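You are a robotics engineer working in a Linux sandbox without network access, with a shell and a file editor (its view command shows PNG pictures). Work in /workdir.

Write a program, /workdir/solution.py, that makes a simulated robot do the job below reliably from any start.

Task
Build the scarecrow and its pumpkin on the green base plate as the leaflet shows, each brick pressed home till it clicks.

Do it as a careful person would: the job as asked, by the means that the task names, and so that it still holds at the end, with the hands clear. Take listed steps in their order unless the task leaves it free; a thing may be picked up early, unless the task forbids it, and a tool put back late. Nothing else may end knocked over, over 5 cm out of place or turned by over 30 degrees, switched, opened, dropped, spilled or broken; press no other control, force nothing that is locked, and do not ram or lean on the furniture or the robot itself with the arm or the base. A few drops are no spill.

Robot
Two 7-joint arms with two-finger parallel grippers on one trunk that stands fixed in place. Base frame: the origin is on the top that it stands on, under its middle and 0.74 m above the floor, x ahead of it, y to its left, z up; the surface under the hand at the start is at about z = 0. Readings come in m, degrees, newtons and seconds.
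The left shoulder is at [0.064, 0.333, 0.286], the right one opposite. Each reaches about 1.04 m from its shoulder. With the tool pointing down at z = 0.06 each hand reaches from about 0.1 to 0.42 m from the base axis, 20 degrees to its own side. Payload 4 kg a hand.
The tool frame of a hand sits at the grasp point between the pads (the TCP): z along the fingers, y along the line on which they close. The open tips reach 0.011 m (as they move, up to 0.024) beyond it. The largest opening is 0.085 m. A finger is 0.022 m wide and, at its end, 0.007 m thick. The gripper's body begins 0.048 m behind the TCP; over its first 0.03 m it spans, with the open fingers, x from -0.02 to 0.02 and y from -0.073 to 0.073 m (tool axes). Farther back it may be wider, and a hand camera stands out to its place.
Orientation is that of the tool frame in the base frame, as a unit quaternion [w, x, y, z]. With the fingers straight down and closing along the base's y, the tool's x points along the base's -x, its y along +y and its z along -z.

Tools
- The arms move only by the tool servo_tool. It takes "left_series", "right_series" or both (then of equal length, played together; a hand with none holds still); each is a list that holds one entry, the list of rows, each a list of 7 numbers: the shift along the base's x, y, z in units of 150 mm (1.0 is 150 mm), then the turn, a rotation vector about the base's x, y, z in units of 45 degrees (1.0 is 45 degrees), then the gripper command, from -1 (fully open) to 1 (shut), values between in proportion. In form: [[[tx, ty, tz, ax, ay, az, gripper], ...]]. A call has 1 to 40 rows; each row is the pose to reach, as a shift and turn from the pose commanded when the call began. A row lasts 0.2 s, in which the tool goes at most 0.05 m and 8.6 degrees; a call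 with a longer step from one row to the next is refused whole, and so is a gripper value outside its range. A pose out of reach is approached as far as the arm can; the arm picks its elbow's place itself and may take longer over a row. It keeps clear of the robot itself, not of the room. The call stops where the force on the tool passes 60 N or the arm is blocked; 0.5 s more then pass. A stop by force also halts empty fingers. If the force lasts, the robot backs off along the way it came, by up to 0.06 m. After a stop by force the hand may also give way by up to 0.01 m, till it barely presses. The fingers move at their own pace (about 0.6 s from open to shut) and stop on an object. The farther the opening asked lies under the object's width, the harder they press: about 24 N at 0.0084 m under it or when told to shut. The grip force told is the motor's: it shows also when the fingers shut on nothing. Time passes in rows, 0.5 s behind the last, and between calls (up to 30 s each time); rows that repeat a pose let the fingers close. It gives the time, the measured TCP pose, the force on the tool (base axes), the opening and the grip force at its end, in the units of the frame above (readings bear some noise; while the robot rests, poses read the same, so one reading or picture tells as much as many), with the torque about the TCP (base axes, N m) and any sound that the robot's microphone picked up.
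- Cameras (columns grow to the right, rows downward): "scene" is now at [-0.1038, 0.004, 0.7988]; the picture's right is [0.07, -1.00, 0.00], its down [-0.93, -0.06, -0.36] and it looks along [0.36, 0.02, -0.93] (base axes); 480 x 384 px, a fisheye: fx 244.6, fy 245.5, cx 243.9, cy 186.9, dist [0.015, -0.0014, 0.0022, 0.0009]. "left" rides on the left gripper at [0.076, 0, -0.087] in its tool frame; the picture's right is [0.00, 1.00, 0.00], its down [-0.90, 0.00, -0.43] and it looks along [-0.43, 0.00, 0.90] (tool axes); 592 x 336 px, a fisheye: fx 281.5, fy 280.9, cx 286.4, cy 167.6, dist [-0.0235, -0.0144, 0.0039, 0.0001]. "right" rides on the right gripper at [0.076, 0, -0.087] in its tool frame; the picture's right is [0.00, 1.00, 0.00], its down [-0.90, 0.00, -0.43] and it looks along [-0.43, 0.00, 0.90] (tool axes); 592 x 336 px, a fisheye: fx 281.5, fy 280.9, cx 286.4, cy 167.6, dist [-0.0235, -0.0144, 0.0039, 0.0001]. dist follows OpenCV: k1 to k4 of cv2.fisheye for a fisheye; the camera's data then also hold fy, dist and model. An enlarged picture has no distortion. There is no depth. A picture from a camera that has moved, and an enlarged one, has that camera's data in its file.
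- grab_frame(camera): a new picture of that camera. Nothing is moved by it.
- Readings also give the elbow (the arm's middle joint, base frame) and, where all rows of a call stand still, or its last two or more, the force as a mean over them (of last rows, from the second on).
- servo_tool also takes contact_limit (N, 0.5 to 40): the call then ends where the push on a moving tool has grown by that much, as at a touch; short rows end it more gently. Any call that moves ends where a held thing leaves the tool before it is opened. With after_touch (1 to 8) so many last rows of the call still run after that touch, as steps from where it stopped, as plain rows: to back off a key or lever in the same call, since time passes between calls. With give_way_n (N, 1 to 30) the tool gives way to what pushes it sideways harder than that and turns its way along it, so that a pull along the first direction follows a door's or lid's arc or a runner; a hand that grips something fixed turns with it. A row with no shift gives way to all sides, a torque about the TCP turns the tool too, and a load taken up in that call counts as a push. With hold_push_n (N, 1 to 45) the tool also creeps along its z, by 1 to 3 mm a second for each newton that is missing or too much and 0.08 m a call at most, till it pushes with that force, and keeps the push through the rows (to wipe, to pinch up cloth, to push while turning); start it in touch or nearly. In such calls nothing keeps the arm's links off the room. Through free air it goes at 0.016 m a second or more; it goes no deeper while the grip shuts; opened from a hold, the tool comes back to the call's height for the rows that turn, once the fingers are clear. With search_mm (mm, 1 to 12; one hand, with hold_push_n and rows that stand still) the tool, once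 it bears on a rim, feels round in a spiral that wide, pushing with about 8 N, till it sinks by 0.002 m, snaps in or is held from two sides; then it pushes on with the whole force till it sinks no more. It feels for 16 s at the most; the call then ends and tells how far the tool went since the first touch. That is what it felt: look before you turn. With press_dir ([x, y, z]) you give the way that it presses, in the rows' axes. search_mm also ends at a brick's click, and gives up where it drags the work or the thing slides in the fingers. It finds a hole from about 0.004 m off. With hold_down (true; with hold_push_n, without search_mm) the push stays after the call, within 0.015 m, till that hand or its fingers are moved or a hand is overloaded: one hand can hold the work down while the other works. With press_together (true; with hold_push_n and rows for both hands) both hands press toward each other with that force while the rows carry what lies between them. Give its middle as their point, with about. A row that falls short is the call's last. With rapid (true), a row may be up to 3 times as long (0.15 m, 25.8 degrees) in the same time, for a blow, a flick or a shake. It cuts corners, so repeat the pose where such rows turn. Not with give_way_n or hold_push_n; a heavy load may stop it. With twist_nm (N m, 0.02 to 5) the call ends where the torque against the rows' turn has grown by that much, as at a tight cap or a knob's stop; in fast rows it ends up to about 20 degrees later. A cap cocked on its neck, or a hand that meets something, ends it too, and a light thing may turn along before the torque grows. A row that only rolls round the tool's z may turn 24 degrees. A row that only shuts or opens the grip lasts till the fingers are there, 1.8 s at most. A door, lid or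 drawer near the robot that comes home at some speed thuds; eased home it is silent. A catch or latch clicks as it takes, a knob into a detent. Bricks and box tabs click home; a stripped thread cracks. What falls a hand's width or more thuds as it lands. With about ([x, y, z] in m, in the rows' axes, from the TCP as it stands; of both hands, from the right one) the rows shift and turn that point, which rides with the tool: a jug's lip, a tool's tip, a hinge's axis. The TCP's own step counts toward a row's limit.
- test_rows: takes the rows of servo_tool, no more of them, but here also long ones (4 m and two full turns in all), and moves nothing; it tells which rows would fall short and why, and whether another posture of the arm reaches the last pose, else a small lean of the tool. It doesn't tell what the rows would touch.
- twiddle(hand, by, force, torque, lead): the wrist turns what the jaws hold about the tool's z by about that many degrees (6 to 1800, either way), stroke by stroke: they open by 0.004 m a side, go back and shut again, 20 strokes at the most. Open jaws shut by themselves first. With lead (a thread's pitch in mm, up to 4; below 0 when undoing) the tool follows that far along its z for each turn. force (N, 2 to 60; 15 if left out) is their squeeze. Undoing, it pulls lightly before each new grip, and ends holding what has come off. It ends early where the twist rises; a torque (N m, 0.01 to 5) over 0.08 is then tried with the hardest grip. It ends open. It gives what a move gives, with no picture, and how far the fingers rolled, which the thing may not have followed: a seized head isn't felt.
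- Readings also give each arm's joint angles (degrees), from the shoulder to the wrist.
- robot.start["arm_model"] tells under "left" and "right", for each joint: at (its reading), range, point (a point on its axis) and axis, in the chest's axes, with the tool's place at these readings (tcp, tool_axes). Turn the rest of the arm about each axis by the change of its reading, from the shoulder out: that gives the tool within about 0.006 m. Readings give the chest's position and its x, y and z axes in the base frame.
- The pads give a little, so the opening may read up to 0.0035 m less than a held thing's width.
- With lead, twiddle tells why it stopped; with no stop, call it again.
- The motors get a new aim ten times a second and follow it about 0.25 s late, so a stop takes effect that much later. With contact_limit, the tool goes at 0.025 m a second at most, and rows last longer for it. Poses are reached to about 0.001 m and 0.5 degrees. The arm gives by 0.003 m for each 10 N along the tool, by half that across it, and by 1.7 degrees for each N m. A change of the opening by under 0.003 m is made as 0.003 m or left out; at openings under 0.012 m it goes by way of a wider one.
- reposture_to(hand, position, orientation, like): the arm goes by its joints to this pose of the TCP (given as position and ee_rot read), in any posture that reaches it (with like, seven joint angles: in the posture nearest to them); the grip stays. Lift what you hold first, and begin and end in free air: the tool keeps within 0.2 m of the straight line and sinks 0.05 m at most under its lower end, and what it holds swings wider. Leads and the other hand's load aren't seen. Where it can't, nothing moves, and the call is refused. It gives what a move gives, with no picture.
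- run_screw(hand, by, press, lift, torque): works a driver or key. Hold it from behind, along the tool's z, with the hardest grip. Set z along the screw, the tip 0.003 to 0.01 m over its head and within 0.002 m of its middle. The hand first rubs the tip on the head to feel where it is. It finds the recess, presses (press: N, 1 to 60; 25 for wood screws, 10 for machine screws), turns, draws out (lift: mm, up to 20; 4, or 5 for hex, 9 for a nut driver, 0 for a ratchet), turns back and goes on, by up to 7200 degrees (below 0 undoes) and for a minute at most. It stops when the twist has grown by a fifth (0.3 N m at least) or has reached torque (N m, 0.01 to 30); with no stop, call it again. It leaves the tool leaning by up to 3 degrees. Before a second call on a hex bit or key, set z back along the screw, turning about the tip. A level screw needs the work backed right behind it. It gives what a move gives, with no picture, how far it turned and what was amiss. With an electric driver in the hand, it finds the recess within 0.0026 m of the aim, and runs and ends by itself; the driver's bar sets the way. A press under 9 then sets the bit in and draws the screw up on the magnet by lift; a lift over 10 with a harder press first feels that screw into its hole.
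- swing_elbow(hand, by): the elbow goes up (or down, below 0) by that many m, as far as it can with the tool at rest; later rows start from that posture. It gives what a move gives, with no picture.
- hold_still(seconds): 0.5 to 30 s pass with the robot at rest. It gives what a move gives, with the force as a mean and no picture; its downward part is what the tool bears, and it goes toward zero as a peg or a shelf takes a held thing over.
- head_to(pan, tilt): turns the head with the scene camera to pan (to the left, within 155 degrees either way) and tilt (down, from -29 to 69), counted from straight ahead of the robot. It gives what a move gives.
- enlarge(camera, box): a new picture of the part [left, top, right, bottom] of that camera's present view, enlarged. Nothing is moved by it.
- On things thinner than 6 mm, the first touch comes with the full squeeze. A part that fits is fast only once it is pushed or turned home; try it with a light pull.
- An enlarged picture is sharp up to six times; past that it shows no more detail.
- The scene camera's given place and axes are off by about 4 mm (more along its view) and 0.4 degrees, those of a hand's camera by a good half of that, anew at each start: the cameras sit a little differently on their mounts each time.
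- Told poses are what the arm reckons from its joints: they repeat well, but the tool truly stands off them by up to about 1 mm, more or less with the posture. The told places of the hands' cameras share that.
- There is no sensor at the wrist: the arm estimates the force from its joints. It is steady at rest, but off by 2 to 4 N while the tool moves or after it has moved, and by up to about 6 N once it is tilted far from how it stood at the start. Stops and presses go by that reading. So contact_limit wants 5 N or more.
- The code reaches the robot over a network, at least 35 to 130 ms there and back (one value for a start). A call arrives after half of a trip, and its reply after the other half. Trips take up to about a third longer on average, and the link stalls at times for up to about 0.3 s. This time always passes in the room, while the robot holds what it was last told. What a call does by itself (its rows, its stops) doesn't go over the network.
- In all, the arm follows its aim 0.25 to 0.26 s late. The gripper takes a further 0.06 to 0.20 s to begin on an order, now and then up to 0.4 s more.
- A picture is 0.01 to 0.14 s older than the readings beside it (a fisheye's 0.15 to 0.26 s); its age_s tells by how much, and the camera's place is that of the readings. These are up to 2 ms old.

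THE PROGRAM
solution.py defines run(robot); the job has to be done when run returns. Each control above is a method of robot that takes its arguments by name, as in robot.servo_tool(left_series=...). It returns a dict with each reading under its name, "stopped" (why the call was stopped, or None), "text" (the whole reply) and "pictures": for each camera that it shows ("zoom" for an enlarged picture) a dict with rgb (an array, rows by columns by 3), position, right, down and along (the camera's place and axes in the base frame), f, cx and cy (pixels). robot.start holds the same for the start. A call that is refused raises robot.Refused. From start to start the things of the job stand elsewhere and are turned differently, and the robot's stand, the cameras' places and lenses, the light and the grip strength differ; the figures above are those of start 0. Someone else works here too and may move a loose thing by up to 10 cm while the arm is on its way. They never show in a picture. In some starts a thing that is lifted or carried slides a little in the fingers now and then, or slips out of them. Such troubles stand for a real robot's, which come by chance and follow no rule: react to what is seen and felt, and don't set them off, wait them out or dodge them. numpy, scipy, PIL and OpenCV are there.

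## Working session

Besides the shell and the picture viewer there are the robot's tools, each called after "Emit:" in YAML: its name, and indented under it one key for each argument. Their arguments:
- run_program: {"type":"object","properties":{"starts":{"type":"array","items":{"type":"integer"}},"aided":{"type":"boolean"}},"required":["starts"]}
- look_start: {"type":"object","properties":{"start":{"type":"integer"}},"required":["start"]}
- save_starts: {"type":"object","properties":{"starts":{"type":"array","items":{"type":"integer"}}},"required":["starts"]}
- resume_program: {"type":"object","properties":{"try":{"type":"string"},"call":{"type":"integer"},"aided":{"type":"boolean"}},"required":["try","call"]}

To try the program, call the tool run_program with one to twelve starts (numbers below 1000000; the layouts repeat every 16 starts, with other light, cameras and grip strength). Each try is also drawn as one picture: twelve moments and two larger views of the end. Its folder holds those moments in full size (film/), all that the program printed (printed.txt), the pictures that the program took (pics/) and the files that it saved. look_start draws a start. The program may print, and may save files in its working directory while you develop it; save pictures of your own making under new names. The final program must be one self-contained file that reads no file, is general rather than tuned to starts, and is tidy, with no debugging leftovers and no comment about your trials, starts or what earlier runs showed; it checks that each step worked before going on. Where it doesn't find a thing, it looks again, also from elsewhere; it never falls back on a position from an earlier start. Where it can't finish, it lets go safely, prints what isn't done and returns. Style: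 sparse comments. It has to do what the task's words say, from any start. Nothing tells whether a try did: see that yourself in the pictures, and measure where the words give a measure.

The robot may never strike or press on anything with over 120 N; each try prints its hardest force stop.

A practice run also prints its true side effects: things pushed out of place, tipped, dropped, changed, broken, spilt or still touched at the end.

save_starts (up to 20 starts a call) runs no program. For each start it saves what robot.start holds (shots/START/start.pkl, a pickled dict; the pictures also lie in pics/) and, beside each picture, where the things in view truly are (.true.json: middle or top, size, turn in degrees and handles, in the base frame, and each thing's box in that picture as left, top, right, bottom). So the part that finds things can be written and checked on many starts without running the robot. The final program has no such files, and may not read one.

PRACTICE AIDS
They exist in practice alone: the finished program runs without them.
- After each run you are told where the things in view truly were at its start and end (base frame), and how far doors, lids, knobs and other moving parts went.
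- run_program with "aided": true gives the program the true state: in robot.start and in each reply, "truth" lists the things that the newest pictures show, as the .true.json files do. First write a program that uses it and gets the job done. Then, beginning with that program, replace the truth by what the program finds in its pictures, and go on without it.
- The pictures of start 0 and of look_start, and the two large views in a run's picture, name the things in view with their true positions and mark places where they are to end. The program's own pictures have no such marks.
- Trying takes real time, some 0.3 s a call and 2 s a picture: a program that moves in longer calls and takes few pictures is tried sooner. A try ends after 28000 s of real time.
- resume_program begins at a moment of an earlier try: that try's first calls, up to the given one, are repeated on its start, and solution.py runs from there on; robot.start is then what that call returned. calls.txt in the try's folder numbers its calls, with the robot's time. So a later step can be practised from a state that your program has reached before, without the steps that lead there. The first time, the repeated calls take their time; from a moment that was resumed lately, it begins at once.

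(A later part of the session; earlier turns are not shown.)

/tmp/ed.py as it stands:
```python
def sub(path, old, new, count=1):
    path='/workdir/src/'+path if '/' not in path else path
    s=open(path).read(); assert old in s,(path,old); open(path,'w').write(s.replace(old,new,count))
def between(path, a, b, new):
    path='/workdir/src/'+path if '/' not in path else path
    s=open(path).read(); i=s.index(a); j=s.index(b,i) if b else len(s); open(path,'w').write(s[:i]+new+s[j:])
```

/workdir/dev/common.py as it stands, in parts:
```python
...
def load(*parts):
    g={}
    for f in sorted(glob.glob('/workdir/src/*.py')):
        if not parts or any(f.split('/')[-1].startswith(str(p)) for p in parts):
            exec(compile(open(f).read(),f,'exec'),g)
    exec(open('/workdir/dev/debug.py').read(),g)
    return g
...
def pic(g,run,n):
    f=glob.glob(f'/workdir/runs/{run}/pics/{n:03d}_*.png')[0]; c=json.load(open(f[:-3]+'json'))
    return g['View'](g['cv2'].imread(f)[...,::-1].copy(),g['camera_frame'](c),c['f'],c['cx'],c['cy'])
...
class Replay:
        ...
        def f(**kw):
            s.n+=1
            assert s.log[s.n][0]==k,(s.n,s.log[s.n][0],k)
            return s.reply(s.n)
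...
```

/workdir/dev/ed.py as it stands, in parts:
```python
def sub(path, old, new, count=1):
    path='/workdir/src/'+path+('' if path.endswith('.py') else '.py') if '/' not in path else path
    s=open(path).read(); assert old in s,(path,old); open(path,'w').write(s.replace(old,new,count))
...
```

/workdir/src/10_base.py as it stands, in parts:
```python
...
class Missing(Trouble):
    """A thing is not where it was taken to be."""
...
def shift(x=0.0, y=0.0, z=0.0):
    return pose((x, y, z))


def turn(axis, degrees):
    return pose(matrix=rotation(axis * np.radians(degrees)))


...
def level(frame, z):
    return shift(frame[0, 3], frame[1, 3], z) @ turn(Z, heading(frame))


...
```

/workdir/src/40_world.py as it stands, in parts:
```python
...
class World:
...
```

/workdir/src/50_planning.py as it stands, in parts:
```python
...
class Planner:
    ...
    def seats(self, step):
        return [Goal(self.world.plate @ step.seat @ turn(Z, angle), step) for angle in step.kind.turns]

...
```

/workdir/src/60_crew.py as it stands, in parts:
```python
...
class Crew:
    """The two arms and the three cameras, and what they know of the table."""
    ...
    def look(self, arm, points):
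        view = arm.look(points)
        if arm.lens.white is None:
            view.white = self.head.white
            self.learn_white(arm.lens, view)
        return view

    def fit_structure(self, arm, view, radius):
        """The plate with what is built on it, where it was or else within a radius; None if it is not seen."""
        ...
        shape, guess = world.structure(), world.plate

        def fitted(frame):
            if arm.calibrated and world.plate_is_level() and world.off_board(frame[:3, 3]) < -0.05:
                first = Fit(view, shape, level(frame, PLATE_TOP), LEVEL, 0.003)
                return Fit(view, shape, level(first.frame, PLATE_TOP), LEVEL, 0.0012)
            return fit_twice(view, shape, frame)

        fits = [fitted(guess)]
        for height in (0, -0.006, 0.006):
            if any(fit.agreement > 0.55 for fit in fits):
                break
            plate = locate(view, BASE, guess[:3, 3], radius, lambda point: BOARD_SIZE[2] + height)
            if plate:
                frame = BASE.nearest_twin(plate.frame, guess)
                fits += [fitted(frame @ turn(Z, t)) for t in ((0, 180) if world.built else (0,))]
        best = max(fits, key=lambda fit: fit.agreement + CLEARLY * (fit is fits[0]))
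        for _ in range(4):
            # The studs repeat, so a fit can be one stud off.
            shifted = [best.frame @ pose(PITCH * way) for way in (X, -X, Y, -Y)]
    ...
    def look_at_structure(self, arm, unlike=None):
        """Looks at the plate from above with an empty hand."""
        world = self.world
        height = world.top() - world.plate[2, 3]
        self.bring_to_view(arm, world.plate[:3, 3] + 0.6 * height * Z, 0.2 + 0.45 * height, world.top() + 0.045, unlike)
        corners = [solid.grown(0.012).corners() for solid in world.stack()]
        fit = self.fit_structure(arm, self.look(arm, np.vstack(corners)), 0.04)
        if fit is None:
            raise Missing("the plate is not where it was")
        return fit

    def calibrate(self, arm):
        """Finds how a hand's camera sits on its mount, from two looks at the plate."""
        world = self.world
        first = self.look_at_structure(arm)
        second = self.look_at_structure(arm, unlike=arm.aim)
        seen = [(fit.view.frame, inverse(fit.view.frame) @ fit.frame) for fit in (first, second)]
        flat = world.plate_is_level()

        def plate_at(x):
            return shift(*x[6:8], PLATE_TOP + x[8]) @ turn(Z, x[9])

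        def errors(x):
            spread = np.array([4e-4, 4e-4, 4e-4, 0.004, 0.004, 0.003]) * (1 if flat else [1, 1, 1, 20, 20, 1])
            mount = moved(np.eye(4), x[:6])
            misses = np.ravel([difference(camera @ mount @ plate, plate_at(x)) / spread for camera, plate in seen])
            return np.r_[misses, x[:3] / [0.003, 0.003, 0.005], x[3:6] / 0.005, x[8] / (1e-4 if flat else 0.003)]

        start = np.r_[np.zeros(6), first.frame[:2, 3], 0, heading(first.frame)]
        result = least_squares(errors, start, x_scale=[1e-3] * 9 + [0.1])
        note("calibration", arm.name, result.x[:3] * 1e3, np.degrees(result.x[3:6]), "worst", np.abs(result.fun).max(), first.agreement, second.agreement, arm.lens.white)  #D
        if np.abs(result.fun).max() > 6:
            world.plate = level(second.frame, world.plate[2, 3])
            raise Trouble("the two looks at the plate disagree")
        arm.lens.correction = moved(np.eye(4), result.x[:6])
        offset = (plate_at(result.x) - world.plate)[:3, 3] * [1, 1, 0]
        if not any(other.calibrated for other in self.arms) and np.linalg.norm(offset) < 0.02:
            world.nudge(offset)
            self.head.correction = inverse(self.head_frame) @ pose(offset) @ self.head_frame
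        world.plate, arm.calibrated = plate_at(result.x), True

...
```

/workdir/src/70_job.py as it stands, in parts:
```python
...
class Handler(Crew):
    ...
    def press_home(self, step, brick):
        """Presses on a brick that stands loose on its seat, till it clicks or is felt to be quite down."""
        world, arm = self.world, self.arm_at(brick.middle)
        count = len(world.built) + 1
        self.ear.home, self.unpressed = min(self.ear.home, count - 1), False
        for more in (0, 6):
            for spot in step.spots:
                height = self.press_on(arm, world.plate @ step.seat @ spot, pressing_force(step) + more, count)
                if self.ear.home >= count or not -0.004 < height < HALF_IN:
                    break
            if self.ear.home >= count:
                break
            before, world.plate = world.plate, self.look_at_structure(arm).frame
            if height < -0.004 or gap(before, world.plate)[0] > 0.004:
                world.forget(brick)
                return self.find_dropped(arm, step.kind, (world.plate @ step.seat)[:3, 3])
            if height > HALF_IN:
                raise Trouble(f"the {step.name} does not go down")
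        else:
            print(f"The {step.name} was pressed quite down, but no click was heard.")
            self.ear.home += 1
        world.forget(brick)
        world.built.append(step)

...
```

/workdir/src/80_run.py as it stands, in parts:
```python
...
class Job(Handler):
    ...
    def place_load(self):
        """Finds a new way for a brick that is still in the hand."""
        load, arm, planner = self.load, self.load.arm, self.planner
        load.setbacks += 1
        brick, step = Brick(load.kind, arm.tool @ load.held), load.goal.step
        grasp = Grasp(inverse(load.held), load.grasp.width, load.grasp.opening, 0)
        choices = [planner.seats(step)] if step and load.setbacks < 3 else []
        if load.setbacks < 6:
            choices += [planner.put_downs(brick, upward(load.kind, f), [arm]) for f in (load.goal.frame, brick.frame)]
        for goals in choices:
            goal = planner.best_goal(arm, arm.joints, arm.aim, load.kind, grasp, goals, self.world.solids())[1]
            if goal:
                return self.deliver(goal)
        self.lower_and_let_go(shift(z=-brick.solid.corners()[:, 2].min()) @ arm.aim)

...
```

```bash
cd /workdir; cat src/20_vision.py; cat /tmp/t.py; cat dev/common.py
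```

```text
# ---------------------------------------------------------------- pictures

class View:
    """A distortion-free picture with the pose of its camera."""

    def __init__(self, rgb, frame, f, cx, cy):
        self.rgb, self.frame, self.f, self.centre = rgb, frame, f, np.array([cx, cy])
        self.eye = frame[:3, 3]
        self.smooth = cv2.GaussianBlur(rgb.astype(np.float32), (0, 0), 0.8)
        self.screens, self.white = [], None
        self.blank = np.zeros(rgb.shape[:2], bool)

    def project(self, points):
        p = (points - self.eye) @ self.frame[:3, :3]
        return self.f * p[..., :2] / np.maximum(p[..., 2:], 1e-3) + self.centre

    def rays(self, pixels):
        flat = (np.asarray(pixels, float) - self.centre) / self.f
        return np.concatenate([flat, np.ones_like(flat[..., :1])], -1) @ self.frame[:3, :3].T

    def on_plane(self, pixels, z):
        rays = self.rays(pixels)
        return self.eye + rays * (z - self.eye[2]) / np.minimum(rays[..., 2:], -1e-3)

    def contains(self, pixels, margin=2):
        return ((pixels > margin) & (pixels < np.array(self.rgb.shape[1::-1]) - 1 - margin)).all(-1)

    def shows(self, points):
        return self.contains(self.project(points)) & ~hidden(points, self.eye, self.screens)

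    def grain(self, point):
        """Metres per pixel at a point."""
        return (point - self.eye) @ self.frame[:3, 2] / self.f

    def sample(self, image, pixels):
        pixels = pixels.astype(np.float32)
        return cv2.remap(image, pixels[..., 0], pixels[..., 1], cv2.INTER_LINEAR, borderMode=cv2.BORDER_REPLICATE)

    def patch(self, point, grain, half):
        """The view turned toward a point and resampled to a given grain."""
        along = unit(point - self.eye)
        right = unit(np.cross(self.frame[:3, 1], along))
        frame = pose(self.eye, np.c_[right, np.cross(along, right), along])
        f = np.linalg.norm(point - self.eye) / grain
        grid = (np.mgrid[-half:half + 1, -half:half + 1][::-1].transpose(1, 2, 0)) / f
        points = self.eye + np.dstack([grid, np.ones(grid.shape[:2])]) @ frame[:3, :3].T
        source = self.rgb.astype(np.float32)
        if grain > 1.3 * self.grain(point):
            source = cv2.GaussianBlur(source, (0, 0), 0.4 * grain / self.grain(point))
        pixels = self.project(points)
        result = View(self.sample(source, pixels), frame, f, half, half)
        result.blank = ~self.contains(pixels, 0)
        result.screens, result.white = self.screens, self.white
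        return result

    def covered(self):
        """The pixels that show nothing, or only a screen."""
        mask = self.blank.astype(np.uint8)
        for solid in self.screens:
            corners = solid.corners()
            if ((corners - self.eye) @ self.frame[:3, 2]).min() > 0.01:
                cv2.fillConvexPoly(mask, cv2.convexHull(np.round(self.project(corners)).astype(np.int32)), 1)
        return mask > 0

    def colours(self, points):
        return self.sample(self.smooth, self.project(points)[None])[0]


def camera_frame(picture):
    u, _, vt = np.linalg.svd(np.array([picture["right"], picture["down"], picture["along"]]).T)
    return pose(picture["position"], u @ vt)


def edge_offsets(view, frame, edges, reach):
    """For each edge sample: pixel, normal, offset to the best edge nearby, and that edge's clearness."""
    points = apply(frame, edges[:, :3])
    pixels = view.project(points)
    along = view.project(points + edges[:, 3:6] @ frame[:3, :3].T * 1e-4) - pixels
    along = unit(along)
    normal = np.c_[along[:, 1], -along[:, 0]]
    steps = np.arange(-int(reach) - 3, int(reach) + 4)
    grid = pixels[:, None] + steps[:, None] * normal[:, None]
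    strips = [view.sample(view.smooth, grid + side * along[:, None]) for side in (-1.2, 0, 1.2)]
    profile = sum(strips) / 3
    slope = (profile[:, 2:] - profile[:, :-2]) / 2
    across = np.linalg.norm(slope, axis=2)
    lengthwise = np.linalg.norm(strips[2] - strips[0], axis=2)[:, 1:-1] / 2.4
    clear = np.maximum(across - 1.2 * lengthwise, 0) / (np.linalg.norm(profile[:, 1:-1], axis=2) + 25)
    clear = clear ** 2 / (clear ** 2 + 0.014 ** 2)
    holes = edges[:, 6] == HOLE
    clear[holes] *= slope[holes].sum(2) < 0
    peak = (across[:, 1:-1] >= across[:, :-2]) & (across[:, 1:-1] > across[:, 2:])
    merit = peak * clear[:, 1:-1] * np.exp(-0.5 * (steps[2:-2] / (0.7 * reach)) ** 2)
    rows, best = np.arange(len(edges)), merit.argmax(1) + 1
    before, at, after = (across[rows, best + k] for k in (-1, 0, 1))
    offset = steps[1:-1][best] + 0.5 * (before - after) / np.minimum(before - 2 * at + after, -1e-6)
    return pixels, normal, offset, clear[rows, best] * peak[rows, best - 1]


class Fit:
    """A shape's pose, brought onto the edges of a picture; outline and detail tell how well, from 0 to 1."""

    def __init__(self, view, shape, guess, slack, reach=0.002):
        self.view, self.shape, self.frame = view, shape, guess
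        self.outline = self.detail = self.shown = 0.0
        grain = view.grain(guess[:3, 3])
        self.tight = max(0.7, 0.00015 / grain)
        stiffness = np.diag(1 / np.r_[slack[:3], np.radians(slack[3:])] ** 2)
        reach = max(reach / grain, 2.5)
        for span in np.r_[np.geomspace(reach, 2.5 * self.tight, 5), 2.5 * self.tight]:
            edges = self.visible_edges()
            if len(edges) < 20:
                return
            pixels, normal, offset, clear = edge_offsets(view, self.frame, edges, span)
            targets = pixels + normal * offset[:, None]
            weight = clear * np.where(edges[:, 6] == STUD, 0.3, 1.0)
            for scale in (0.6 * span, 0.35 * span, 0.25 * span):
                points = apply(self.frame, edges[:, :3])
                error = ((targets - view.project(points)) * normal).sum(1)
                depth = (points - view.eye) @ view.frame[:3, 2]
                slant = -((pixels - view.centre) * normal).sum(1)
                pull = np.c_[view.f * normal, slant] / depth[:, None] @ view.frame[:3, :3].T
                jacobian = np.c_[pull, np.cross(points - self.frame[:3, 3], pull)]
                w = weight / (1 + (error / scale) ** 2) ** 2 / (3 * scale) ** 2
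                self.information = jacobian.T @ (jacobian * w[:, None])
                force = jacobian.T @ (w * error) + stiffness @ difference(guess, self.frame)
                self.frame = moved(self.frame, np.linalg.solve(self.information + stiffness, force))
        self.measure()

    def visible_edges(self):
        edges = self.shape.seen_from(apply(inverse(self.frame), self.view.eye))
        shown = self.view.shows(apply(self.frame, edges[:, :3]))
        self.shown = shown.mean()
        return edges[shown]

    def hits(self, edges):
        _, _, offset, clear = edge_offsets(self.view, self.frame, edges, 2.5 * self.tight)
        return clear * np.exp(-0.5 * (offset / (1.3 * self.tight)) ** 2)

    def measure(self):
        edges = self.visible_edges()
        if len(edges) >= 20:
            hit = self.hits(edges)
            outer, inner = np.isin(edges[:, 6], (EDGE, FLANK)), np.isin(edges[:, 6], (HOLE, INSIDE))
            self.outline = hit[outer].sum() / max(outer.sum(), 8)
            self.detail = hit[inner].mean() if inner.sum() > 10 else 0.8 * self.outline

    @property
    def agreement(self):
        return (self.outline + self.detail + min(self.outline, self.detail)) / 3
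import sys; sys.path.insert(0,'/workdir/dev')
from common import *
g=load(); globals().update(g)
w=World([]); w.built=STEPS[:-1]; w.plate=shift(.331,-.208,PLATE_TOP)@turn(Z,-59)
print(apply(w.plate,[0,.016,0]))
ims=[]
for n in (466,486,508):
    v=pic(g,'049_start2005',n); sh=w.structure()
    f=fit_twice(v,sh,w.plate); print(n,f.outline,f.detail,f.agreement,difference(f.frame,w.plate)*[1e3,1e3,1e3,57,57,57])
    for reach in (.005,.008):
        q=fit_twice(v,sh,Fit(v,sh,w.plate,FREE,reach).frame); print('  ',reach,q.outline,q.detail,q.agreement,difference(q.frame,w.plate)*[1e3,1e3,1e3,57,57,57])
    if n==466:
      for fr in (w.plate,f.frame,q.frame):
        im=cv2.resize(v.rgb[...,::-1],None,fx=2,fy=2); draw(g,im,v,sh,fr,(0,255,255),2); ims.append(im[150:1000,120:1050])
cv2.imwrite('/tmp/m.png',np.hstack(ims[:2]))
import sys,glob,pickle,time,json
def load(*parts):
    g={}
    for f in sorted(glob.glob('/workdir/src/*.py')):
        if not parts or any(f.split('/')[-1].startswith(str(p)) for p in parts):
            exec(compile(open(f).read(),f,'exec'),g)
    exec(open('/workdir/dev/debug.py').read(),g)
    return g
NAMES={'green base plate':'BASE','brown two-by-three brick':'FOOT','blue two-by-two brick':'LEG','blue two-by-six brick':'HIPS','red two-by-four brick':'CHEST','red two-by-eight brick':'ARMS','yellow two-by-two brick':'HAND','orange round brick':'ROUND','black two-by-four building plate':'BRIM','black two-by-two brick':'HAT'}
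import re,os
def truth(run,when='start'):
    "parse 'truly' line kept in runs/<run>/truth.txt, else shots"
    start=int(run.split('start')[1]); out={}
    for c in ('scene','left','right'):
        t=json.load(open(f'/workdir/shots/{start%16}/pics/000_{c}.true.json')); t=t if isinstance(t,list) else t['things']
        for x in t:
            if 'size' in x: out[(x['name'],tuple(x['centre']))]=x
    return list(out.values())
def pic(g,run,n):
    f=glob.glob(f'/workdir/runs/{run}/pics/{n:03d}_*.png')[0]; c=json.load(open(f[:-3]+'json'))
    return g['View'](g['cv2'].imread(f)[...,::-1].copy(),g['camera_frame'](c),c['f'],c['cx'],c['cy'])
def draw(g,im,v,shape,frame,col=(255,255,0),k=1):
    ed=shape.seen_from(g['apply'](g['inverse'](frame),v.eye))
    for p in (v.project(g['apply'](frame,ed[:,:3]))+.5)*k-.5: g['cv2'].circle(im,(int(round(p[0])),int(round(p[1]))),0,col,-1)
def true_world(g,i):
    "World from saved truth; tilted bricks get leaned over the nearest board edge"
    import numpy as np
    class R: pass
    r=R(); r.start=pickle.load(open(f'/workdir/shots/{i}/start.pkl','rb'))
    arms=[g['Arm'](r,h,None) for h in('left','right')]
    w=g['World']([a.chain.shoulder for a in arms]); T=truth(f'start{i}')
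    shift,turn,Z=g['shift'],g['turn'],g['Z']
    fr=lambda x,z=0: shift(*x['centre'][:2],z)@turn(Z,x['yaw'])
    w.board=shift(.325,-.23)@turn(Z,-90); w.leaflet=shift(.57,-.23)@turn(Z,-90)
    for x in T:
        if 'board' in x['name']: w.board=fr(x)
        if 'leaflet' in x['name']: w.leaflet=fr(x)@shift(y=-.02)
        if 'green' in x['name']: w.plate=fr(x,.0154)
    w.bin=w.board@shift(.505,-.02)
    for x in T:
        if x['name'] in NAMES and 'green' not in x['name']:
            k=g[NAMES[x['name']]]; p=g['apply'](g['inverse'](w.board),x['centre'])
            j=(np.abs(p[:2])-[.33,.105]).argmax(); out=w.board[:3,j]*np.sign(p[j])
            A=turn(np.cross(Z,out),x['tilt'])@turn(Z,x['yaw'])
            w.loose.append(g['Brick'](k,g['pose'](x['centre'],A[:3,:3])@g['inverse'](k.hull.frame)))
            b=w.loose[-1]; b.frame=shift(z=x['foot_top_z'][0]-g['apply'](b.frame,k.body.corners())[:,2].min())@b.frame
    return w,arms
class Replay:
    "stands in for the robot: hands out the recorded replies of a run in order"
    class Refused(Exception): pass
    def __init__(s,run):
        import cv2
        s.dir=glob.glob(f'/workdir/runs/{run}*')[0]; s.log=[]
        with open(s.dir+'/calls.pkl','rb') as f:
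            while True:
                try: s.log.append(pickle.load(f))
                except EOFError: break
        s.files=[f for f in sorted(glob.glob(s.dir+'/pics/*.png'),key=lambda f:int(os.path.basename(f).split('_')[0])) if not os.path.basename(f).startswith('000')]
        s.start=s.log[0][2]; s.n=0; k=0
        for c,p in s.start['pictures'].items():
            f=f'{s.dir}/pics/000_{c}.png'
            if os.path.exists(f): p['rgb']=cv2.imread(f)[...,::-1].copy()
        for name,kw,r in s.log[1:]:
            if isinstance(r,dict):
                for p in r['pictures'].values(): p['file']=s.files[k]; k+=1
    def reply(s,n):
        import cv2
        r=s.log[n][2]
        if not isinstance(r,dict): raise s.Refused(r)
        for p in r['pictures'].values(): p['rgb']=cv2.imread(p['file'])[...,::-1].copy()
        return r
    def __getattr__(s,k):
        def f(**kw):
            s.n+=1
            assert s.log[s.n][0]==k,(s.n,s.log[s.n][0],k)
            return s.reply(s.n)
        return f
def job_at(g,n):
    d=pickle.load(open(f'/tmp/world_{n}.pkl','rb'))
    class R: start=d['start']
    J=g['Job'](R); w=J.world
    for k in ('plate','board','leaflet','bin'): setattr(w,k,d[k])
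    w.built=g['STEPS'][:d['built']]; K={k.name:k for k in g['KINDS']}
    w.loose=[g['Brick'](K[k],f,m) for k,f,m in d['loose']]
    for a,x in zip(J.arms,d['arms']): a.aim,a.reply,a.parked,a.calibrated,a.lens.correction,a.lens.white,a.opening=x
    J.head_frame,J.head.correction,J.head.white=d['head']
    return J
```

```bash
cd /workdir; cat solution.py; sed -n '155,200p' runs/049_start2002/calls.txt | cut -c1-170; cat src/30_motion.py | sed -n '150,332p'
```

```text
def run(robot):
    s = robot.start
    print(s.get("heard"), s["right_position"], s["right_wrist_force"], [l for l in s["text"].split("\n") if "heard" in l])
155 255.7 s enlarge
156 257.4 s servo_tool
157 257.4 s enlarge
158 258.5 s servo_tool
159 260.4 s servo_tool
160 261.4 s servo_tool
161 262.4 s servo_tool
162 263.3 s servo_tool
163 264.2 s servo_tool
164 265.8 s servo_tool
165 265.8 s enlarge
166 266.7 s servo_tool
167 268.1 s servo_tool
168 269.4 s servo_tool
169 270.6 s servo_tool
170 270.6 s test_rows
171 272.2 s servo_tool
172 273.6 s servo_tool
173 274.5 s servo_tool
174 275.4 s servo_tool
175 276.4 s servo_tool
176 277.3 s servo_tool
177 278.3 s servo_tool
178 279.2 s servo_tool
179 280.2 s servo_tool
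180 281.1 s servo_tool
181 282.1 s servo_tool
182 283.0 s servo_tool
183 284.0 s servo_tool
184 284.9 s servo_tool
185 286.5 s servo_tool
186 288.4 s servo_tool
187 289.2 s servo_tool
188 289.2 s test_rows
189 290.8 s servo_tool
190 292.1 s servo_tool
191 293.1 s servo_tool
192 294.0 s servo_tool
193 295.0 s servo_tool
194 295.9 s servo_tool
195 296.9 s servo_tool
196 297.8 s servo_tool
197 298.8 s servo_tool
198 299.7 s servo_tool
199 300.6 s servo_tool
200 301.6 s servo_tool
    def __init__(self, robot, name):
        self.robot, self.name = robot, name
        self.data = robot.start["pictures"][name]
        self.correction, self.white = np.eye(4), None

    def picture(self, frame, points):
        """A view that takes in the points, and the camera's pose as the robot tells it."""
        data = self.data
        p = apply(inverse(frame), points)
        angle = np.minimum(np.arctan2(np.hypot(p[:, 0], p[:, 1]), p[:, 2]), 1.3)
        bent = angle * (1 + sum(k * angle ** (2 * n + 2) for n, k in enumerate(data["dist"])))
        pixels = unit(p[:, :2]) * bent[:, None] * data["f"] + [data["cx"], data["cy"]]
        size = np.array(data["rgb"].shape[1::-1])
        half = np.minimum(max(np.ptp(pixels, axis=0).max() / 2, 30), np.minimum(size / 2 - 1, 0.68 * size.min()))
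        middle = np.clip((pixels.min(0) + pixels.max(0)) / 2, half, size - 1 - half)
        box = [int(v) for v in (*(middle - half), *(middle + half))]
        zoom = self.robot.enlarge(camera=self.name, box=box)["pictures"]["zoom"]
        told = camera_frame(zoom)
        view = View(np.asarray(zoom["rgb"]), told @ self.correction, zoom["f"], zoom["cx"], zoom["cy"])
        view.white = self.white
        return view, told


class Ear:
    """Counts the bricks that are home: those that clicked, less those that popped off again."""

    def __init__(self):
        self.home = 0

    def listen(self, reply):
        heard = reply.get("heard") or ""
        self.home += heard.count("click") - heard.count("pop")
        return reply


class Arm:
    def __init__(self, robot, name, ear):
        self.robot, self.name, self.ear, self.reply = robot, name, ear, robot.start
        chest = pose(robot.start["chest position"], np.array(robot.start["chest axes"]).T)
        self.chain, self.wary_chain = (Chain(robot.start["arm_model"][name], chest, spare) for spare in (2, 8))
        self.lens = Lens(robot, name)
        self.aim, self.opening = self.tool, FULL_OPENING
        self.parked = self.calibrated = False
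        self.idle_force = self.force

    def reading(self, what):
        return self.reply[f"{self.name}_{what}"]

    @property
    def tool(self):
        w, x, y, z = self.reading("ee_rot")
        return pose(self.reading("position"), Rotation.from_quat([x, y, z, w]).as_matrix())

    @property
    def joints(self):
        return np.radians(self.reading("joint angles"))

    @property
    def width(self):
        return self.reading("width")

    @property
    def force(self):
        return np.array(self.reading("wrist_force"))

    def series(self, path):
        grip = float(np.clip(1 - 2 * self.opening / FULL_OPENING, -1, 1))
        steps = [difference(target, self.aim) / np.repeat([0.15, np.pi / 4], 3) for target in path]
        return {f"{self.name}_series": [[[*map(float, step), grip] for step in steps]]}

    def first_part(self, path):
        turned = [gap(target, self.aim)[1] > 165 for target in path[:40]]
        return turned.index(True) if any(turned) else len(turned)

    def can_follow(self, path):
        return "fall short" not in self.robot.test_rows(**self.series(path[:self.first_part(path)]))["text"]

    def follow(self, path, **options):
        """Plays a path, one pose a row. Returns why it stopped early, or None."""
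        self.parked = False
        while path:
            count = self.first_part(path)
            self.reply = self.ear.listen(self.robot.servo_tool(**self.series(path[:count]), **options))
            self.aim, path = path[count - 1], path[count:]
            note_reply(self, options)  #D
            stopped = self.reply["stopped"] or ("out of reach" if "out of reach" in self.reply["text"] else None)
            if stopped:
                self.aim = self.tool
                return stopped
        return None

    def go(self, path):
        stopped = self.follow(path)
        if stopped:
            bumped = "force" in stopped or "blocked" in stopped
            raise (Missing if bumped else Trouble)(f"the {self.name} arm stopped: {stopped}")

    def feel_toward(self, target):
        """Goes gently toward a pose, till a touch holds the hand twice at one place. Returns the way left."""
        for _ in range(4):
            before = self.tool
            if not self.follow(straight(self.aim, target, 0.005), contact_limit=8):
                return 0.0
            if min(gap(self.tool, before)[0], gap(self.tool, target)[0]) < 0.002:
                break
        return gap(self.tool, target)[0]

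    def settle(self, target):
        """Goes to a pose nearby, making up for the lag that the joints' friction leaves."""
        path = straight(self.aim, moved(target, LASTING_LAG * difference(self.aim, self.tool)), 0.01)
        self.go(path + path[-1:])
        self.idle_force = self.force

    def dab(self, target, height):
        """Comes down gently on a pose nearby from a height, anew if the hand is held up beside it."""
        for _ in range(3):
            over = shift(z=height) @ moved(target, LASTING_LAG * difference(self.aim, self.tool) * [1, 1, 0, 0, 0, 1])
            up = straight(self.aim, shift(z=over[2, 3] - self.aim[2, 3]) @ self.aim, 0.006)
            down = straight(over, shift(z=-height) @ over, 0.002)
            self.go(up + up[-1:] + straight(up[-1], over, 0.004) + down + down[-1:])
            miss = difference(self.tool, target)
            if np.hypot(*miss[:2]) < 0.0006 or miss[2] < 0.002:
                return
            note("  again", miss[:3] * 1e3)  #D

    def press(self, most, lowest, count):
        """Presses straight down, step by step, till so many bricks are home, a force is reached or the hand slips."""
        start, before = self.tool[:3, 3], self.ear.home  #D
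        start = self.tool[:3, 3]
        give = Z + OUTWARD_GIVE * (start - self.chain.shoulder) * [1, 1, 0]
        curve = []  #D
        while self.ear.home < count and self.tool[2, 3] - self.aim[2, 3] < MOST_GIVE:
            force, point = self.force - self.idle_force, self.tool[:3, 3]
            curve.append((point, force))  #D
            if force[2] > most or point[2] < lowest or apart(point, start) > 0.004:
                break
            step = -0.002 * Z if force[2] < 2 else force * [1, 1, 0] / SIDE_STIFFNESS - 0.002 * give
            if self.follow([pose(step) @ self.aim] * 2):
                break
        note_curve(curve + [(self.tool[:3, 3], self.force - self.idle_force)] * (self.ear.home >= count), self.ear.home - before)  #D

    def dwell(self, count):
        """Keeps up a press for a moment, as a click may come late and pictures lag."""
        before = self.ear.home  #D
        self.follow([self.aim] * (5 if self.ear.home < count else 1))
        if before < count or self.ear.home != before: note("  dwell", self.ear.home - before)  #D

    def unload(self, keep=0.0):
        """Eases a press down to a force."""
        share = min(1.0, keep / max((self.force - self.idle_force)[2], 1.0))
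        self.go(straight(self.aim, moved(self.tool, share * difference(self.aim, self.tool)), 0.006))

    def back_off(self, height):
        """Takes the load off a pressing hand and lifts it straight up."""
        free = self.tool
        self.go(straight(self.aim, free, 0.006) + straight(free, shift(z=height) @ free, 0.015))

    def grip(self, opening):
        self.opening = opening
        self.follow([self.aim])

    def reposture(self, target, joints):
        x, y, z, w = Rotation.from_matrix(target[:3, :3]).as_quat()
        self.parked = False
        self.reply = self.robot.reposture_to(hand=self.name, position=target[:3, 3].tolist(),
                                             orientation=[float(v) for v in (w, x, y, z)],
                                             like=np.degrees(joints).tolist())
        self.ear.listen(self.reply)
        self.aim = self.tool
        if gap(self.tool, target)[0] > 0.01:
            raise Trouble(f"the {self.name} arm did not get to its new posture")

    def body(self):
        """Rough solids for the links and the hand."""
        _, points, _ = self.chain.forward(self.joints)
        links = [rod(points[a], points[b], radius) for a, b, radius in ((1, 3, 0.055), (3, 5, 0.05))]
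        return links + [solid.placed(self.tool) for solid in HAND_BODY + finger_solids(self.width)]

    def look(self, points):
        view, told = self.lens.picture(self.tool @ CAMERA_MOUNT, points)
        view.tool = told @ inverse(CAMERA_MOUNT)
        view.screens = [s.placed(view.tool).grown(0.001) for s in finger_solids(self.width)]
        return view
```

Emit:
resume_program:
  try: "049_start2002"
  call: 162

```text
start 2002: the program ran to its end; ended at 263 s after 0 calls; force stops 0; side effects: scarecrow is still touched; picture: runs/057_start2002/film.png
truly, at the start (base frame, m): green base plate middle [0.323, -0.24, 0.014], turned 93.0 degrees; brown two-by-three brick middle [0.136, -0.468, 0.012], turned -3.0 degrees; brown two-by-three brick middle [0.186, -0.387, 0.012], turned -79.0 degrees; blue two-by-two brick middle [0.453, 0.035, 0.016], turned 152.0 degrees; blue two-by-two brick middle [0.374, 0.122, 0.016], turned 51.0 degrees; blue two-by-six brick middle [0.401, -0.059, 0.021], turned -129.0 degrees; red two-by-four brick middle [0.437, -0.429, 0.019], turned 178.0 degrees; red two-by-eight brick middle [0.31, -0.048, 0.021], turned 90.0 degrees; yellow two-by-two brick middle [0.344, -0.341, 0.021], turned 13.0 degrees; yellow two-by-two brick middle [0.167, -0.079, 0.012], turned -130.0 degrees; orange round brick middle [0.238, -0.075, 0.021], turned -132.0 degrees; black two-by-four building plate middle [0.331, -0.542, 0.014], turned 111.0 degrees; black two-by-two brick middle [0.246, -0.579, 0.016], turned -77.0 degrees; orange round brick middle [0.131, 0.031, 0.012], turned 46.0 degrees; scarecrow leaflet middle [0.588, -0.165, 0.133], turned -88.0 degrees; orange t-shirt middle [0.317, -0.742, 0.033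], its own corners (two of the hem, then the upper outer ends) [[0.262, -0.773, 0.006], [0.273, -0.707, 0.006], [0.298, -0.658, 0.008], [0.344, -0.766, 0.005]], the middle of its top edge [0.317, -0.68, 0.031], 21% lying open
truly, at the end (base frame, m): green base plate middle [0.322, -0.24, 0.014], turned 93.0 degrees; brown two-by-three brick middle [0.312, -0.209, 0.027], turned 3.0 degrees; brown two-by-three brick middle [0.316, -0.273, 0.027], turned 3.0 degrees; blue two-by-two brick middle [0.304, -0.209, 0.046], turned 93.0 degrees; blue two-by-two brick middle [0.308, -0.273, 0.046], turned 93.0 degrees; blue two-by-six brick middle [0.306, -0.241, 0.068], turned -87.0 degrees; red two-by-four brick middle [0.437, -0.429, 0.019], turned 178.0 degrees; red two-by-eight brick middle [0.31, -0.048, 0.021], turned 90.0 degrees; yellow two-by-two brick middle [0.344, -0.341, 0.021], turned 13.0 degrees; yellow two-by-two brick middle [0.167, -0.079, 0.012], turned -130.0 degrees; orange round brick middle [0.238, -0.075, 0.021], turned -132.0 degrees; black two-by-four building plate middle [0.331, -0.542, 0.014], turned 111.0 degrees; black two-by-two brick middle [0.246, -0.579, 0.016], turned -77.0 degrees; orange round brick middle [0.131, 0.031, 0.012], turned 46.0 degrees; brick play board middle [0.325, -0.23, 0.005], turned -90.0 degrees; scarecrow leaflet middle [0.588, -0.165, 0.133], turned -88.0 degrees
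None [0.306, -0.2411, 0.0864] [-1.7, 3.3, 22.0] []
```

Emit:
resume_program:
  try: "049_start2002"
  call: 161

```text
start 2002: the program ran to its end; ended at 262 s after 0 calls; force stops 0; side effects: scarecrow is still touched; picture: runs/058_start2002/film.png
truly, at the start (base frame, m): green base plate middle [0.323, -0.24, 0.014], turned 93.0 degrees; brown two-by-three brick middle [0.136, -0.468, 0.012], turned -3.0 degrees; brown two-by-three brick middle [0.186, -0.387, 0.012], turned -79.0 degrees; blue two-by-two brick middle [0.453, 0.035, 0.016], turned 152.0 degrees; blue two-by-two brick middle [0.374, 0.122, 0.016], turned 51.0 degrees; blue two-by-six brick middle [0.401, -0.059, 0.021], turned -129.0 degrees; red two-by-four brick middle [0.437, -0.429, 0.019], turned 178.0 degrees; red two-by-eight brick middle [0.31, -0.048, 0.021], turned 90.0 degrees; yellow two-by-two brick middle [0.344, -0.341, 0.021], turned 13.0 degrees; yellow two-by-two brick middle [0.167, -0.079, 0.012], turned -130.0 degrees; orange round brick middle [0.238, -0.075, 0.021], turned -132.0 degrees; black two-by-four building plate middle [0.331, -0.542, 0.014], turned 111.0 degrees; black two-by-two brick middle [0.246, -0.579, 0.016], turned -77.0 degrees; orange round brick middle [0.131, 0.031, 0.012], turned 46.0 degrees; scarecrow leaflet middle [0.588, -0.165, 0.133], turned -88.0 degrees; orange t-shirt middle [0.317, -0.742, 0.033], its own corners (two of the hem, then the upper outer ends) [[0.262, -0.773, 0.006], [0.273, -0.707, 0.006], [0.298, -0.658, 0.008], [0.344, -0.766, 0.005]], the middle of its top edge [0.317, -0.68, 0.031], 21% lying open
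truly, at the end (base frame, m): green base plate middle [0.322, -0.24, 0.014], turned 93.0 degrees; brown two-by-three brick middle [0.312, -0.209, 0.027], turned 3.0 degrees; brown two-by-three brick middle [0.316, -0.273, 0.027], turned 3.0 degrees; blue two-by-two brick middle [0.304, -0.209, 0.046], turned 93.0 degrees; blue two-by-two brick middle [0.308, -0.273, 0.046], turned 93.0 degrees; blue two-by-six brick middle [0.306, -0.241, 0.068], turned -87.0 degrees; red two-by-four brick middle [0.437, -0.429, 0.019], turned 178.0 degrees; red two-by-eight brick middle [0.31, -0.048, 0.021], turned 90.0 degrees; yellow two-by-two brick middle [0.344, -0.341, 0.021], turned 13.0 degrees; yellow two-by-two brick middle [0.167, -0.079, 0.012], turned -130.0 degrees; orange round brick middle [0.238, -0.075, 0.021], turned -132.0 degrees; black two-by-four building plate middle [0.331, -0.542, 0.014], turned 111.0 degrees; black two-by-two brick middle [0.246, -0.579, 0.016], turned -77.0 degrees; orange round brick middle [0.131, 0.031, 0.012], turned 46.0 degrees; brick play board middle [0.325, -0.23, 0.005], turned -90.0 degrees; scarecrow leaflet middle [0.588, -0.165, 0.133], turned -88.0 degrees
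None [0.306, -0.2409, 0.0866] [0.4, -1.7, 16.3] []
```

```bash
cd /workdir; cat > solution.py <<'EOF'
def run(robot):
    s = robot.start
    print(s.get("heard"), s["right_position"], s["right_wrist_force"], s["right_width"])
    for dz in (0.012, 0.006, 0.006, 0.006):
        r = robot.servo_tool(right_series=[[[0, 0, dz / 0.15, 0, 0, 0, 1]] * 3])
        print(r.get("heard"), r["right_position"], r["right_wrist_force"], r["right_width"], r["stopped"])
EOF
```

```text
(no output)
```

Emit:
resume_program:
  try: "049_start2002"
  call: 165

```text
start 2002: the program ran to its end; ended at 270 s after 4 calls; force stops 0; side effects: scarecrow is still touched; picture: runs/059_start2002/film.png
truly, at the start (base frame, m): green base plate middle [0.323, -0.24, 0.014], turned 93.0 degrees; brown two-by-three brick middle [0.136, -0.468, 0.012], turned -3.0 degrees; brown two-by-three brick middle [0.186, -0.387, 0.012], turned -79.0 degrees; blue two-by-two brick middle [0.453, 0.035, 0.016], turned 152.0 degrees; blue two-by-two brick middle [0.374, 0.122, 0.016], turned 51.0 degrees; blue two-by-six brick middle [0.401, -0.059, 0.021], turned -129.0 degrees; red two-by-four brick middle [0.437, -0.429, 0.019], turned 178.0 degrees; red two-by-eight brick middle [0.31, -0.048, 0.021], turned 90.0 degrees; yellow two-by-two brick middle [0.344, -0.341, 0.021], turned 13.0 degrees; yellow two-by-two brick middle [0.167, -0.079, 0.012], turned -130.0 degrees; orange round brick middle [0.238, -0.075, 0.021], turned -132.0 degrees; black two-by-four building plate middle [0.331, -0.542, 0.014], turned 111.0 degrees; black two-by-two brick middle [0.246, -0.579, 0.016], turned -77.0 degrees; orange round brick middle [0.131, 0.031, 0.012], turned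 46.0 degrees; scarecrow leaflet middle [0.588, -0.165, 0.133], turned -88.0 degrees; orange t-shirt middle [0.317, -0.742, 0.033], its own corners (two of the hem, then the upper outer ends) [[0.262, -0.773, 0.006], [0.273, -0.707, 0.006], [0.298, -0.658, 0.008], [0.344, -0.766, 0.005]], the middle of its top edge [0.317, -0.68, 0.031], 21% lying open
truly, at the end (base frame, m): green base plate middle [0.319, -0.241, 0.037], turned 93.0 degrees; brown two-by-three brick middle [0.309, -0.21, 0.05], turned 3.0 degrees; brown two-by-three brick middle [0.313, -0.274, 0.05], turned 3.0 degrees; blue two-by-two brick middle [0.305, -0.274, 0.069], turned 93.0 degrees; blue two-by-six brick middle [0.303, -0.242, 0.089], turned -87.0 degrees; red two-by-four brick middle [0.437, -0.429, 0.019], turned 178.0 degrees; red two-by-eight brick middle [0.31, -0.048, 0.021], turned 90.0 degrees; yellow two-by-two brick middle [0.344, -0.341, 0.021], turned 13.0 degrees; yellow two-by-two brick middle [0.167, -0.079, 0.012], turned -130.0 degrees; orange round brick middle [0.238, -0.075, 0.021], turned -132.0 degrees; black two-by-four building plate middle [0.331, -0.542, 0.014], turned 111.0 degrees; orange round brick middle [0.131, 0.031, 0.012], turned 46.0 degrees; brick play board middle [0.325, -0.23, 0.005], turned -90.0 degrees; scarecrow leaflet middle [0.588, -0.165, 0.133], turned -88.0 degrees
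None [0.3054, -0.2409, 0.0842] [0.5, 0.0, 20.4] 0.0317
None [0.3028, -0.2422, 0.0885] [0.2, 0.5, -0.3] 0.0317 None
None [0.3026, -0.2423, 0.0944] [0.1, 1.2, 0.3] 0.0317 None
None [0.3025, -0.2426, 0.1009] [-0.4, 1.2, -0.2] 0.0317 None
None [0.3034, -0.2419, 0.1073] [-0.6, 0.9, -0.2] 0.0317 None
```

```bash
cd /workdir; cat dev/ed.py; cat dev/t_alias2.py
```

```text
def sub(path, old, new, count=1):
    path='/workdir/src/'+path+('' if path.endswith('.py') else '.py') if '/' not in path else path
    s=open(path).read(); assert old in s,(path,old); open(path,'w').write(s.replace(old,new,count))
def between(path, a, b, new):
    path='/workdir/src/'+path+('' if path.endswith('.py') else '.py') if '/' not in path else path
    s=open(path).read(); i=s.index(a); j=s.index(b,i) if b else len(s); open(path,'w').write(s[:i]+new+s[j:])
"start fit_structure from poses that are 0..2 studs off; count how often it comes back"
import sys; sys.path.insert(0,'/workdir/dev')
from common import *
import numpy as np, io, contextlib
new=load(); new['_log']=lambda *a:None
for run in sys.argv[1:]:
    r=Replay(run); g={}
    exec(open(r.dir+'/solution.py').read(),g); g['_log']=lambda *a:None
    orig=g['Crew'].fit_structure; rows=[]; rng=np.random.default_rng(0)
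    def fs(self,arm,view,radius):
        before=self.world.plate
        f=orig(self,arm,view,radius)
        if f:
            out=[]
            for off in ((0,0),[(1,0),(-1,0),(0,1),(0,-1)][rng.integers(4)],[(1,1),(-1,1),(2,0),(0,-2),(-1,-1)][rng.integers(5)]):
                self.world.plate=f.frame@g['shift'](off[0]*.016,off[1]*.016)
                q=new['Crew'].fit_structure(self,arm,view,radius)
                out.append(-1 if q is None else g['gap'](q.frame,f.frame)[0]*1e3)
            rows.append((r.n,len(self.world.built),*out))
        self.world.plate=before
        return f
    g['Crew'].fit_structure=fs
    J=g['Job'](r)
    try:
        with contextlib.redirect_stdout(io.StringIO()): J.work()
    except Exception as e: print('ended',repr(e)[:80])
    a=np.array(rows)
    print(run,len(a),[('ok %d none %d'%(((a[:,k]>=0)&(a[:,k]<2)).sum(),(a[:,k]<0).sum()),[(int(x[0]),int(x[1]),int(x[k])) for x in a if x[k]>=2]) for k in (2,3,4)],flush=True)
```

```bash
cd /workdir; export OMP_NUM_THREADS=1 OPENBLAS_NUM_THREADS=1; python3 - <<'EOF'
import sys; sys.path.insert(0,'dev')
from ed import *
sub('60_crew','''        fits = [fitted(guess)]
        for height''','''        fits = [fitted(guess)]
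        if fits[0].agreement < (0.55 if arm.calibrated else 0.75):
            fits += [fitted(Fit(view, shape, guess, FREE, reach).frame) for reach in (0.005, 0.008)]
        for height''')
sub('60_crew','''        fit = self.fit_structure(arm, self.look(arm, np.vstack(corners)), 0.04)
        if fit is None:
            raise Missing("the plate is not where it was")
        return fit
''','''        fit = self.fit_structure(arm, self.look(arm, np.vstack(corners)), 0.04)
        if fit is None:
            self.planner.barred.append((arm, arm.aim))
            raise Missing("the plate is not where it was")
        return fit
''')
sub('60_crew','''            world.plate = level(second.frame, world.plate[2, 3])
            raise''','''            self.planner.barred += [(arm, fit.view.tool) for fit in (first, second)]
            world.plate = level(second.frame, world.plate[2, 3])
            raise''')
sub('80_run','''        choices = [planner.seats(step)] if step and load.setbacks < 3 else []
''','''        choices = []
        if step and load.setbacks < 3:
            choices.append(planner.seats(step))
        elif step:
            planner.barred.append((arm, load.goal.frame @ grasp.tool))
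''')
sub('70_job','''print(f"The {step.name} was pressed quite down, but no click was heard.")''','''print(f"No click was heard from the {step.name}, though the brick is felt to be quite down.")''')
EOF
cat > /tmp/t2.py <<'EOF'
import sys; sys.path.insert(0,'/workdir/dev')
from common import *
g=load(); globals().update(g); g['_log']=lambda *a:print(*a)
class A: calibrated=False
class C: pass
c=C(); c.world=w=World([]); w.built=STEPS[:-1]
rng=np.random.default_rng(0)
for n in (466,486,508):
    v=pic(g,'049_start2005',n); v.white=np.array([200.,200,200])
    out=[]
    for k in range(8):
        w.plate=shift(.331,-.208,PLATE_TOP)@turn(Z,-59)
        if k: w.plate=shift(*rng.normal(0,.003,3))@w.plate@turn(Z,rng.normal(0,1))
        t=time.time(); f=Crew.fit_structure(c,A,v,.04)
        out.append(None if f is None else (round(f.agreement,2),(f.frame[:3,3]*1e3).round().tolist()))
    print(n,out,time.time()-t)
EOF
python3 /tmp/t2.py 2>&1 | grep -v '^ *structure' | cut -c1-600; grep -n "Step(" src/27_things.py | head -20
```

```text
#0 0s structure 3 0.78 0.79 1.00
#0 0s structure 3 0.78 0.79 1.00
#0 0s structure 9 0.27 0.32 1.00
#0 0s structure 9 0.27 0.32 1.00
#0 0s structure 9 0.27 0.32 1.00
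#0 0s structure 9 0.27 0.32 1.00
#0 0s structure 3 0.78 0.79 1.00
466 [(np.float64(0.79), [331.0, -205.0, 13.0]), (np.float64(0.79), [331.0, -205.0, 13.0]), None, None, None, None, (np.float64(0.79), [331.0, -205.0, 13.0]), (np.float64(0.79), [331.0, -205.0, 13.0])] 0.9625892639160156
#0 0s structure 3 0.79 0.79 1.00
#0 0s structure 9 0.30 0.28 1.00
#0 0s structure 9 0.27 0.27 1.00
#0 0s structure 9 0.27 0.27 1.00
#0 0s structure 9 0.32 0.27 1.00
486 [(np.float64(0.79), [331.0, -205.0, 13.0]), (np.float64(0.79), [331.0, -205.0, 13.0]), (np.float64(0.79), [331.0, -205.0, 13.0]), None, None, None, None, (np.float64(0.79), [331.0, -205.0, 13.0])] 0.26715755462646484
#0 0s structure 9 0.27 0.26 1.00
#0 0s structure 3 0.78 0.80 1.00
#0 0s structure 9 0.27 0.26 1.00
#0 0s structure 9 0.44 0.10 1.00
#0 0s structure 9 0.56 0.32 1.00
508 [(np.float64(0.78), [331.0, -205.0, 13.0]), (np.float64(0.79), [331.0, -205.0, 13.0]), None, (np.float64(0.79), [331.0, -205.0, 13.0]), None, None, (np.float64(0.79), [331.0, -205.0, 13.0]), None] 3.856288433074951
```

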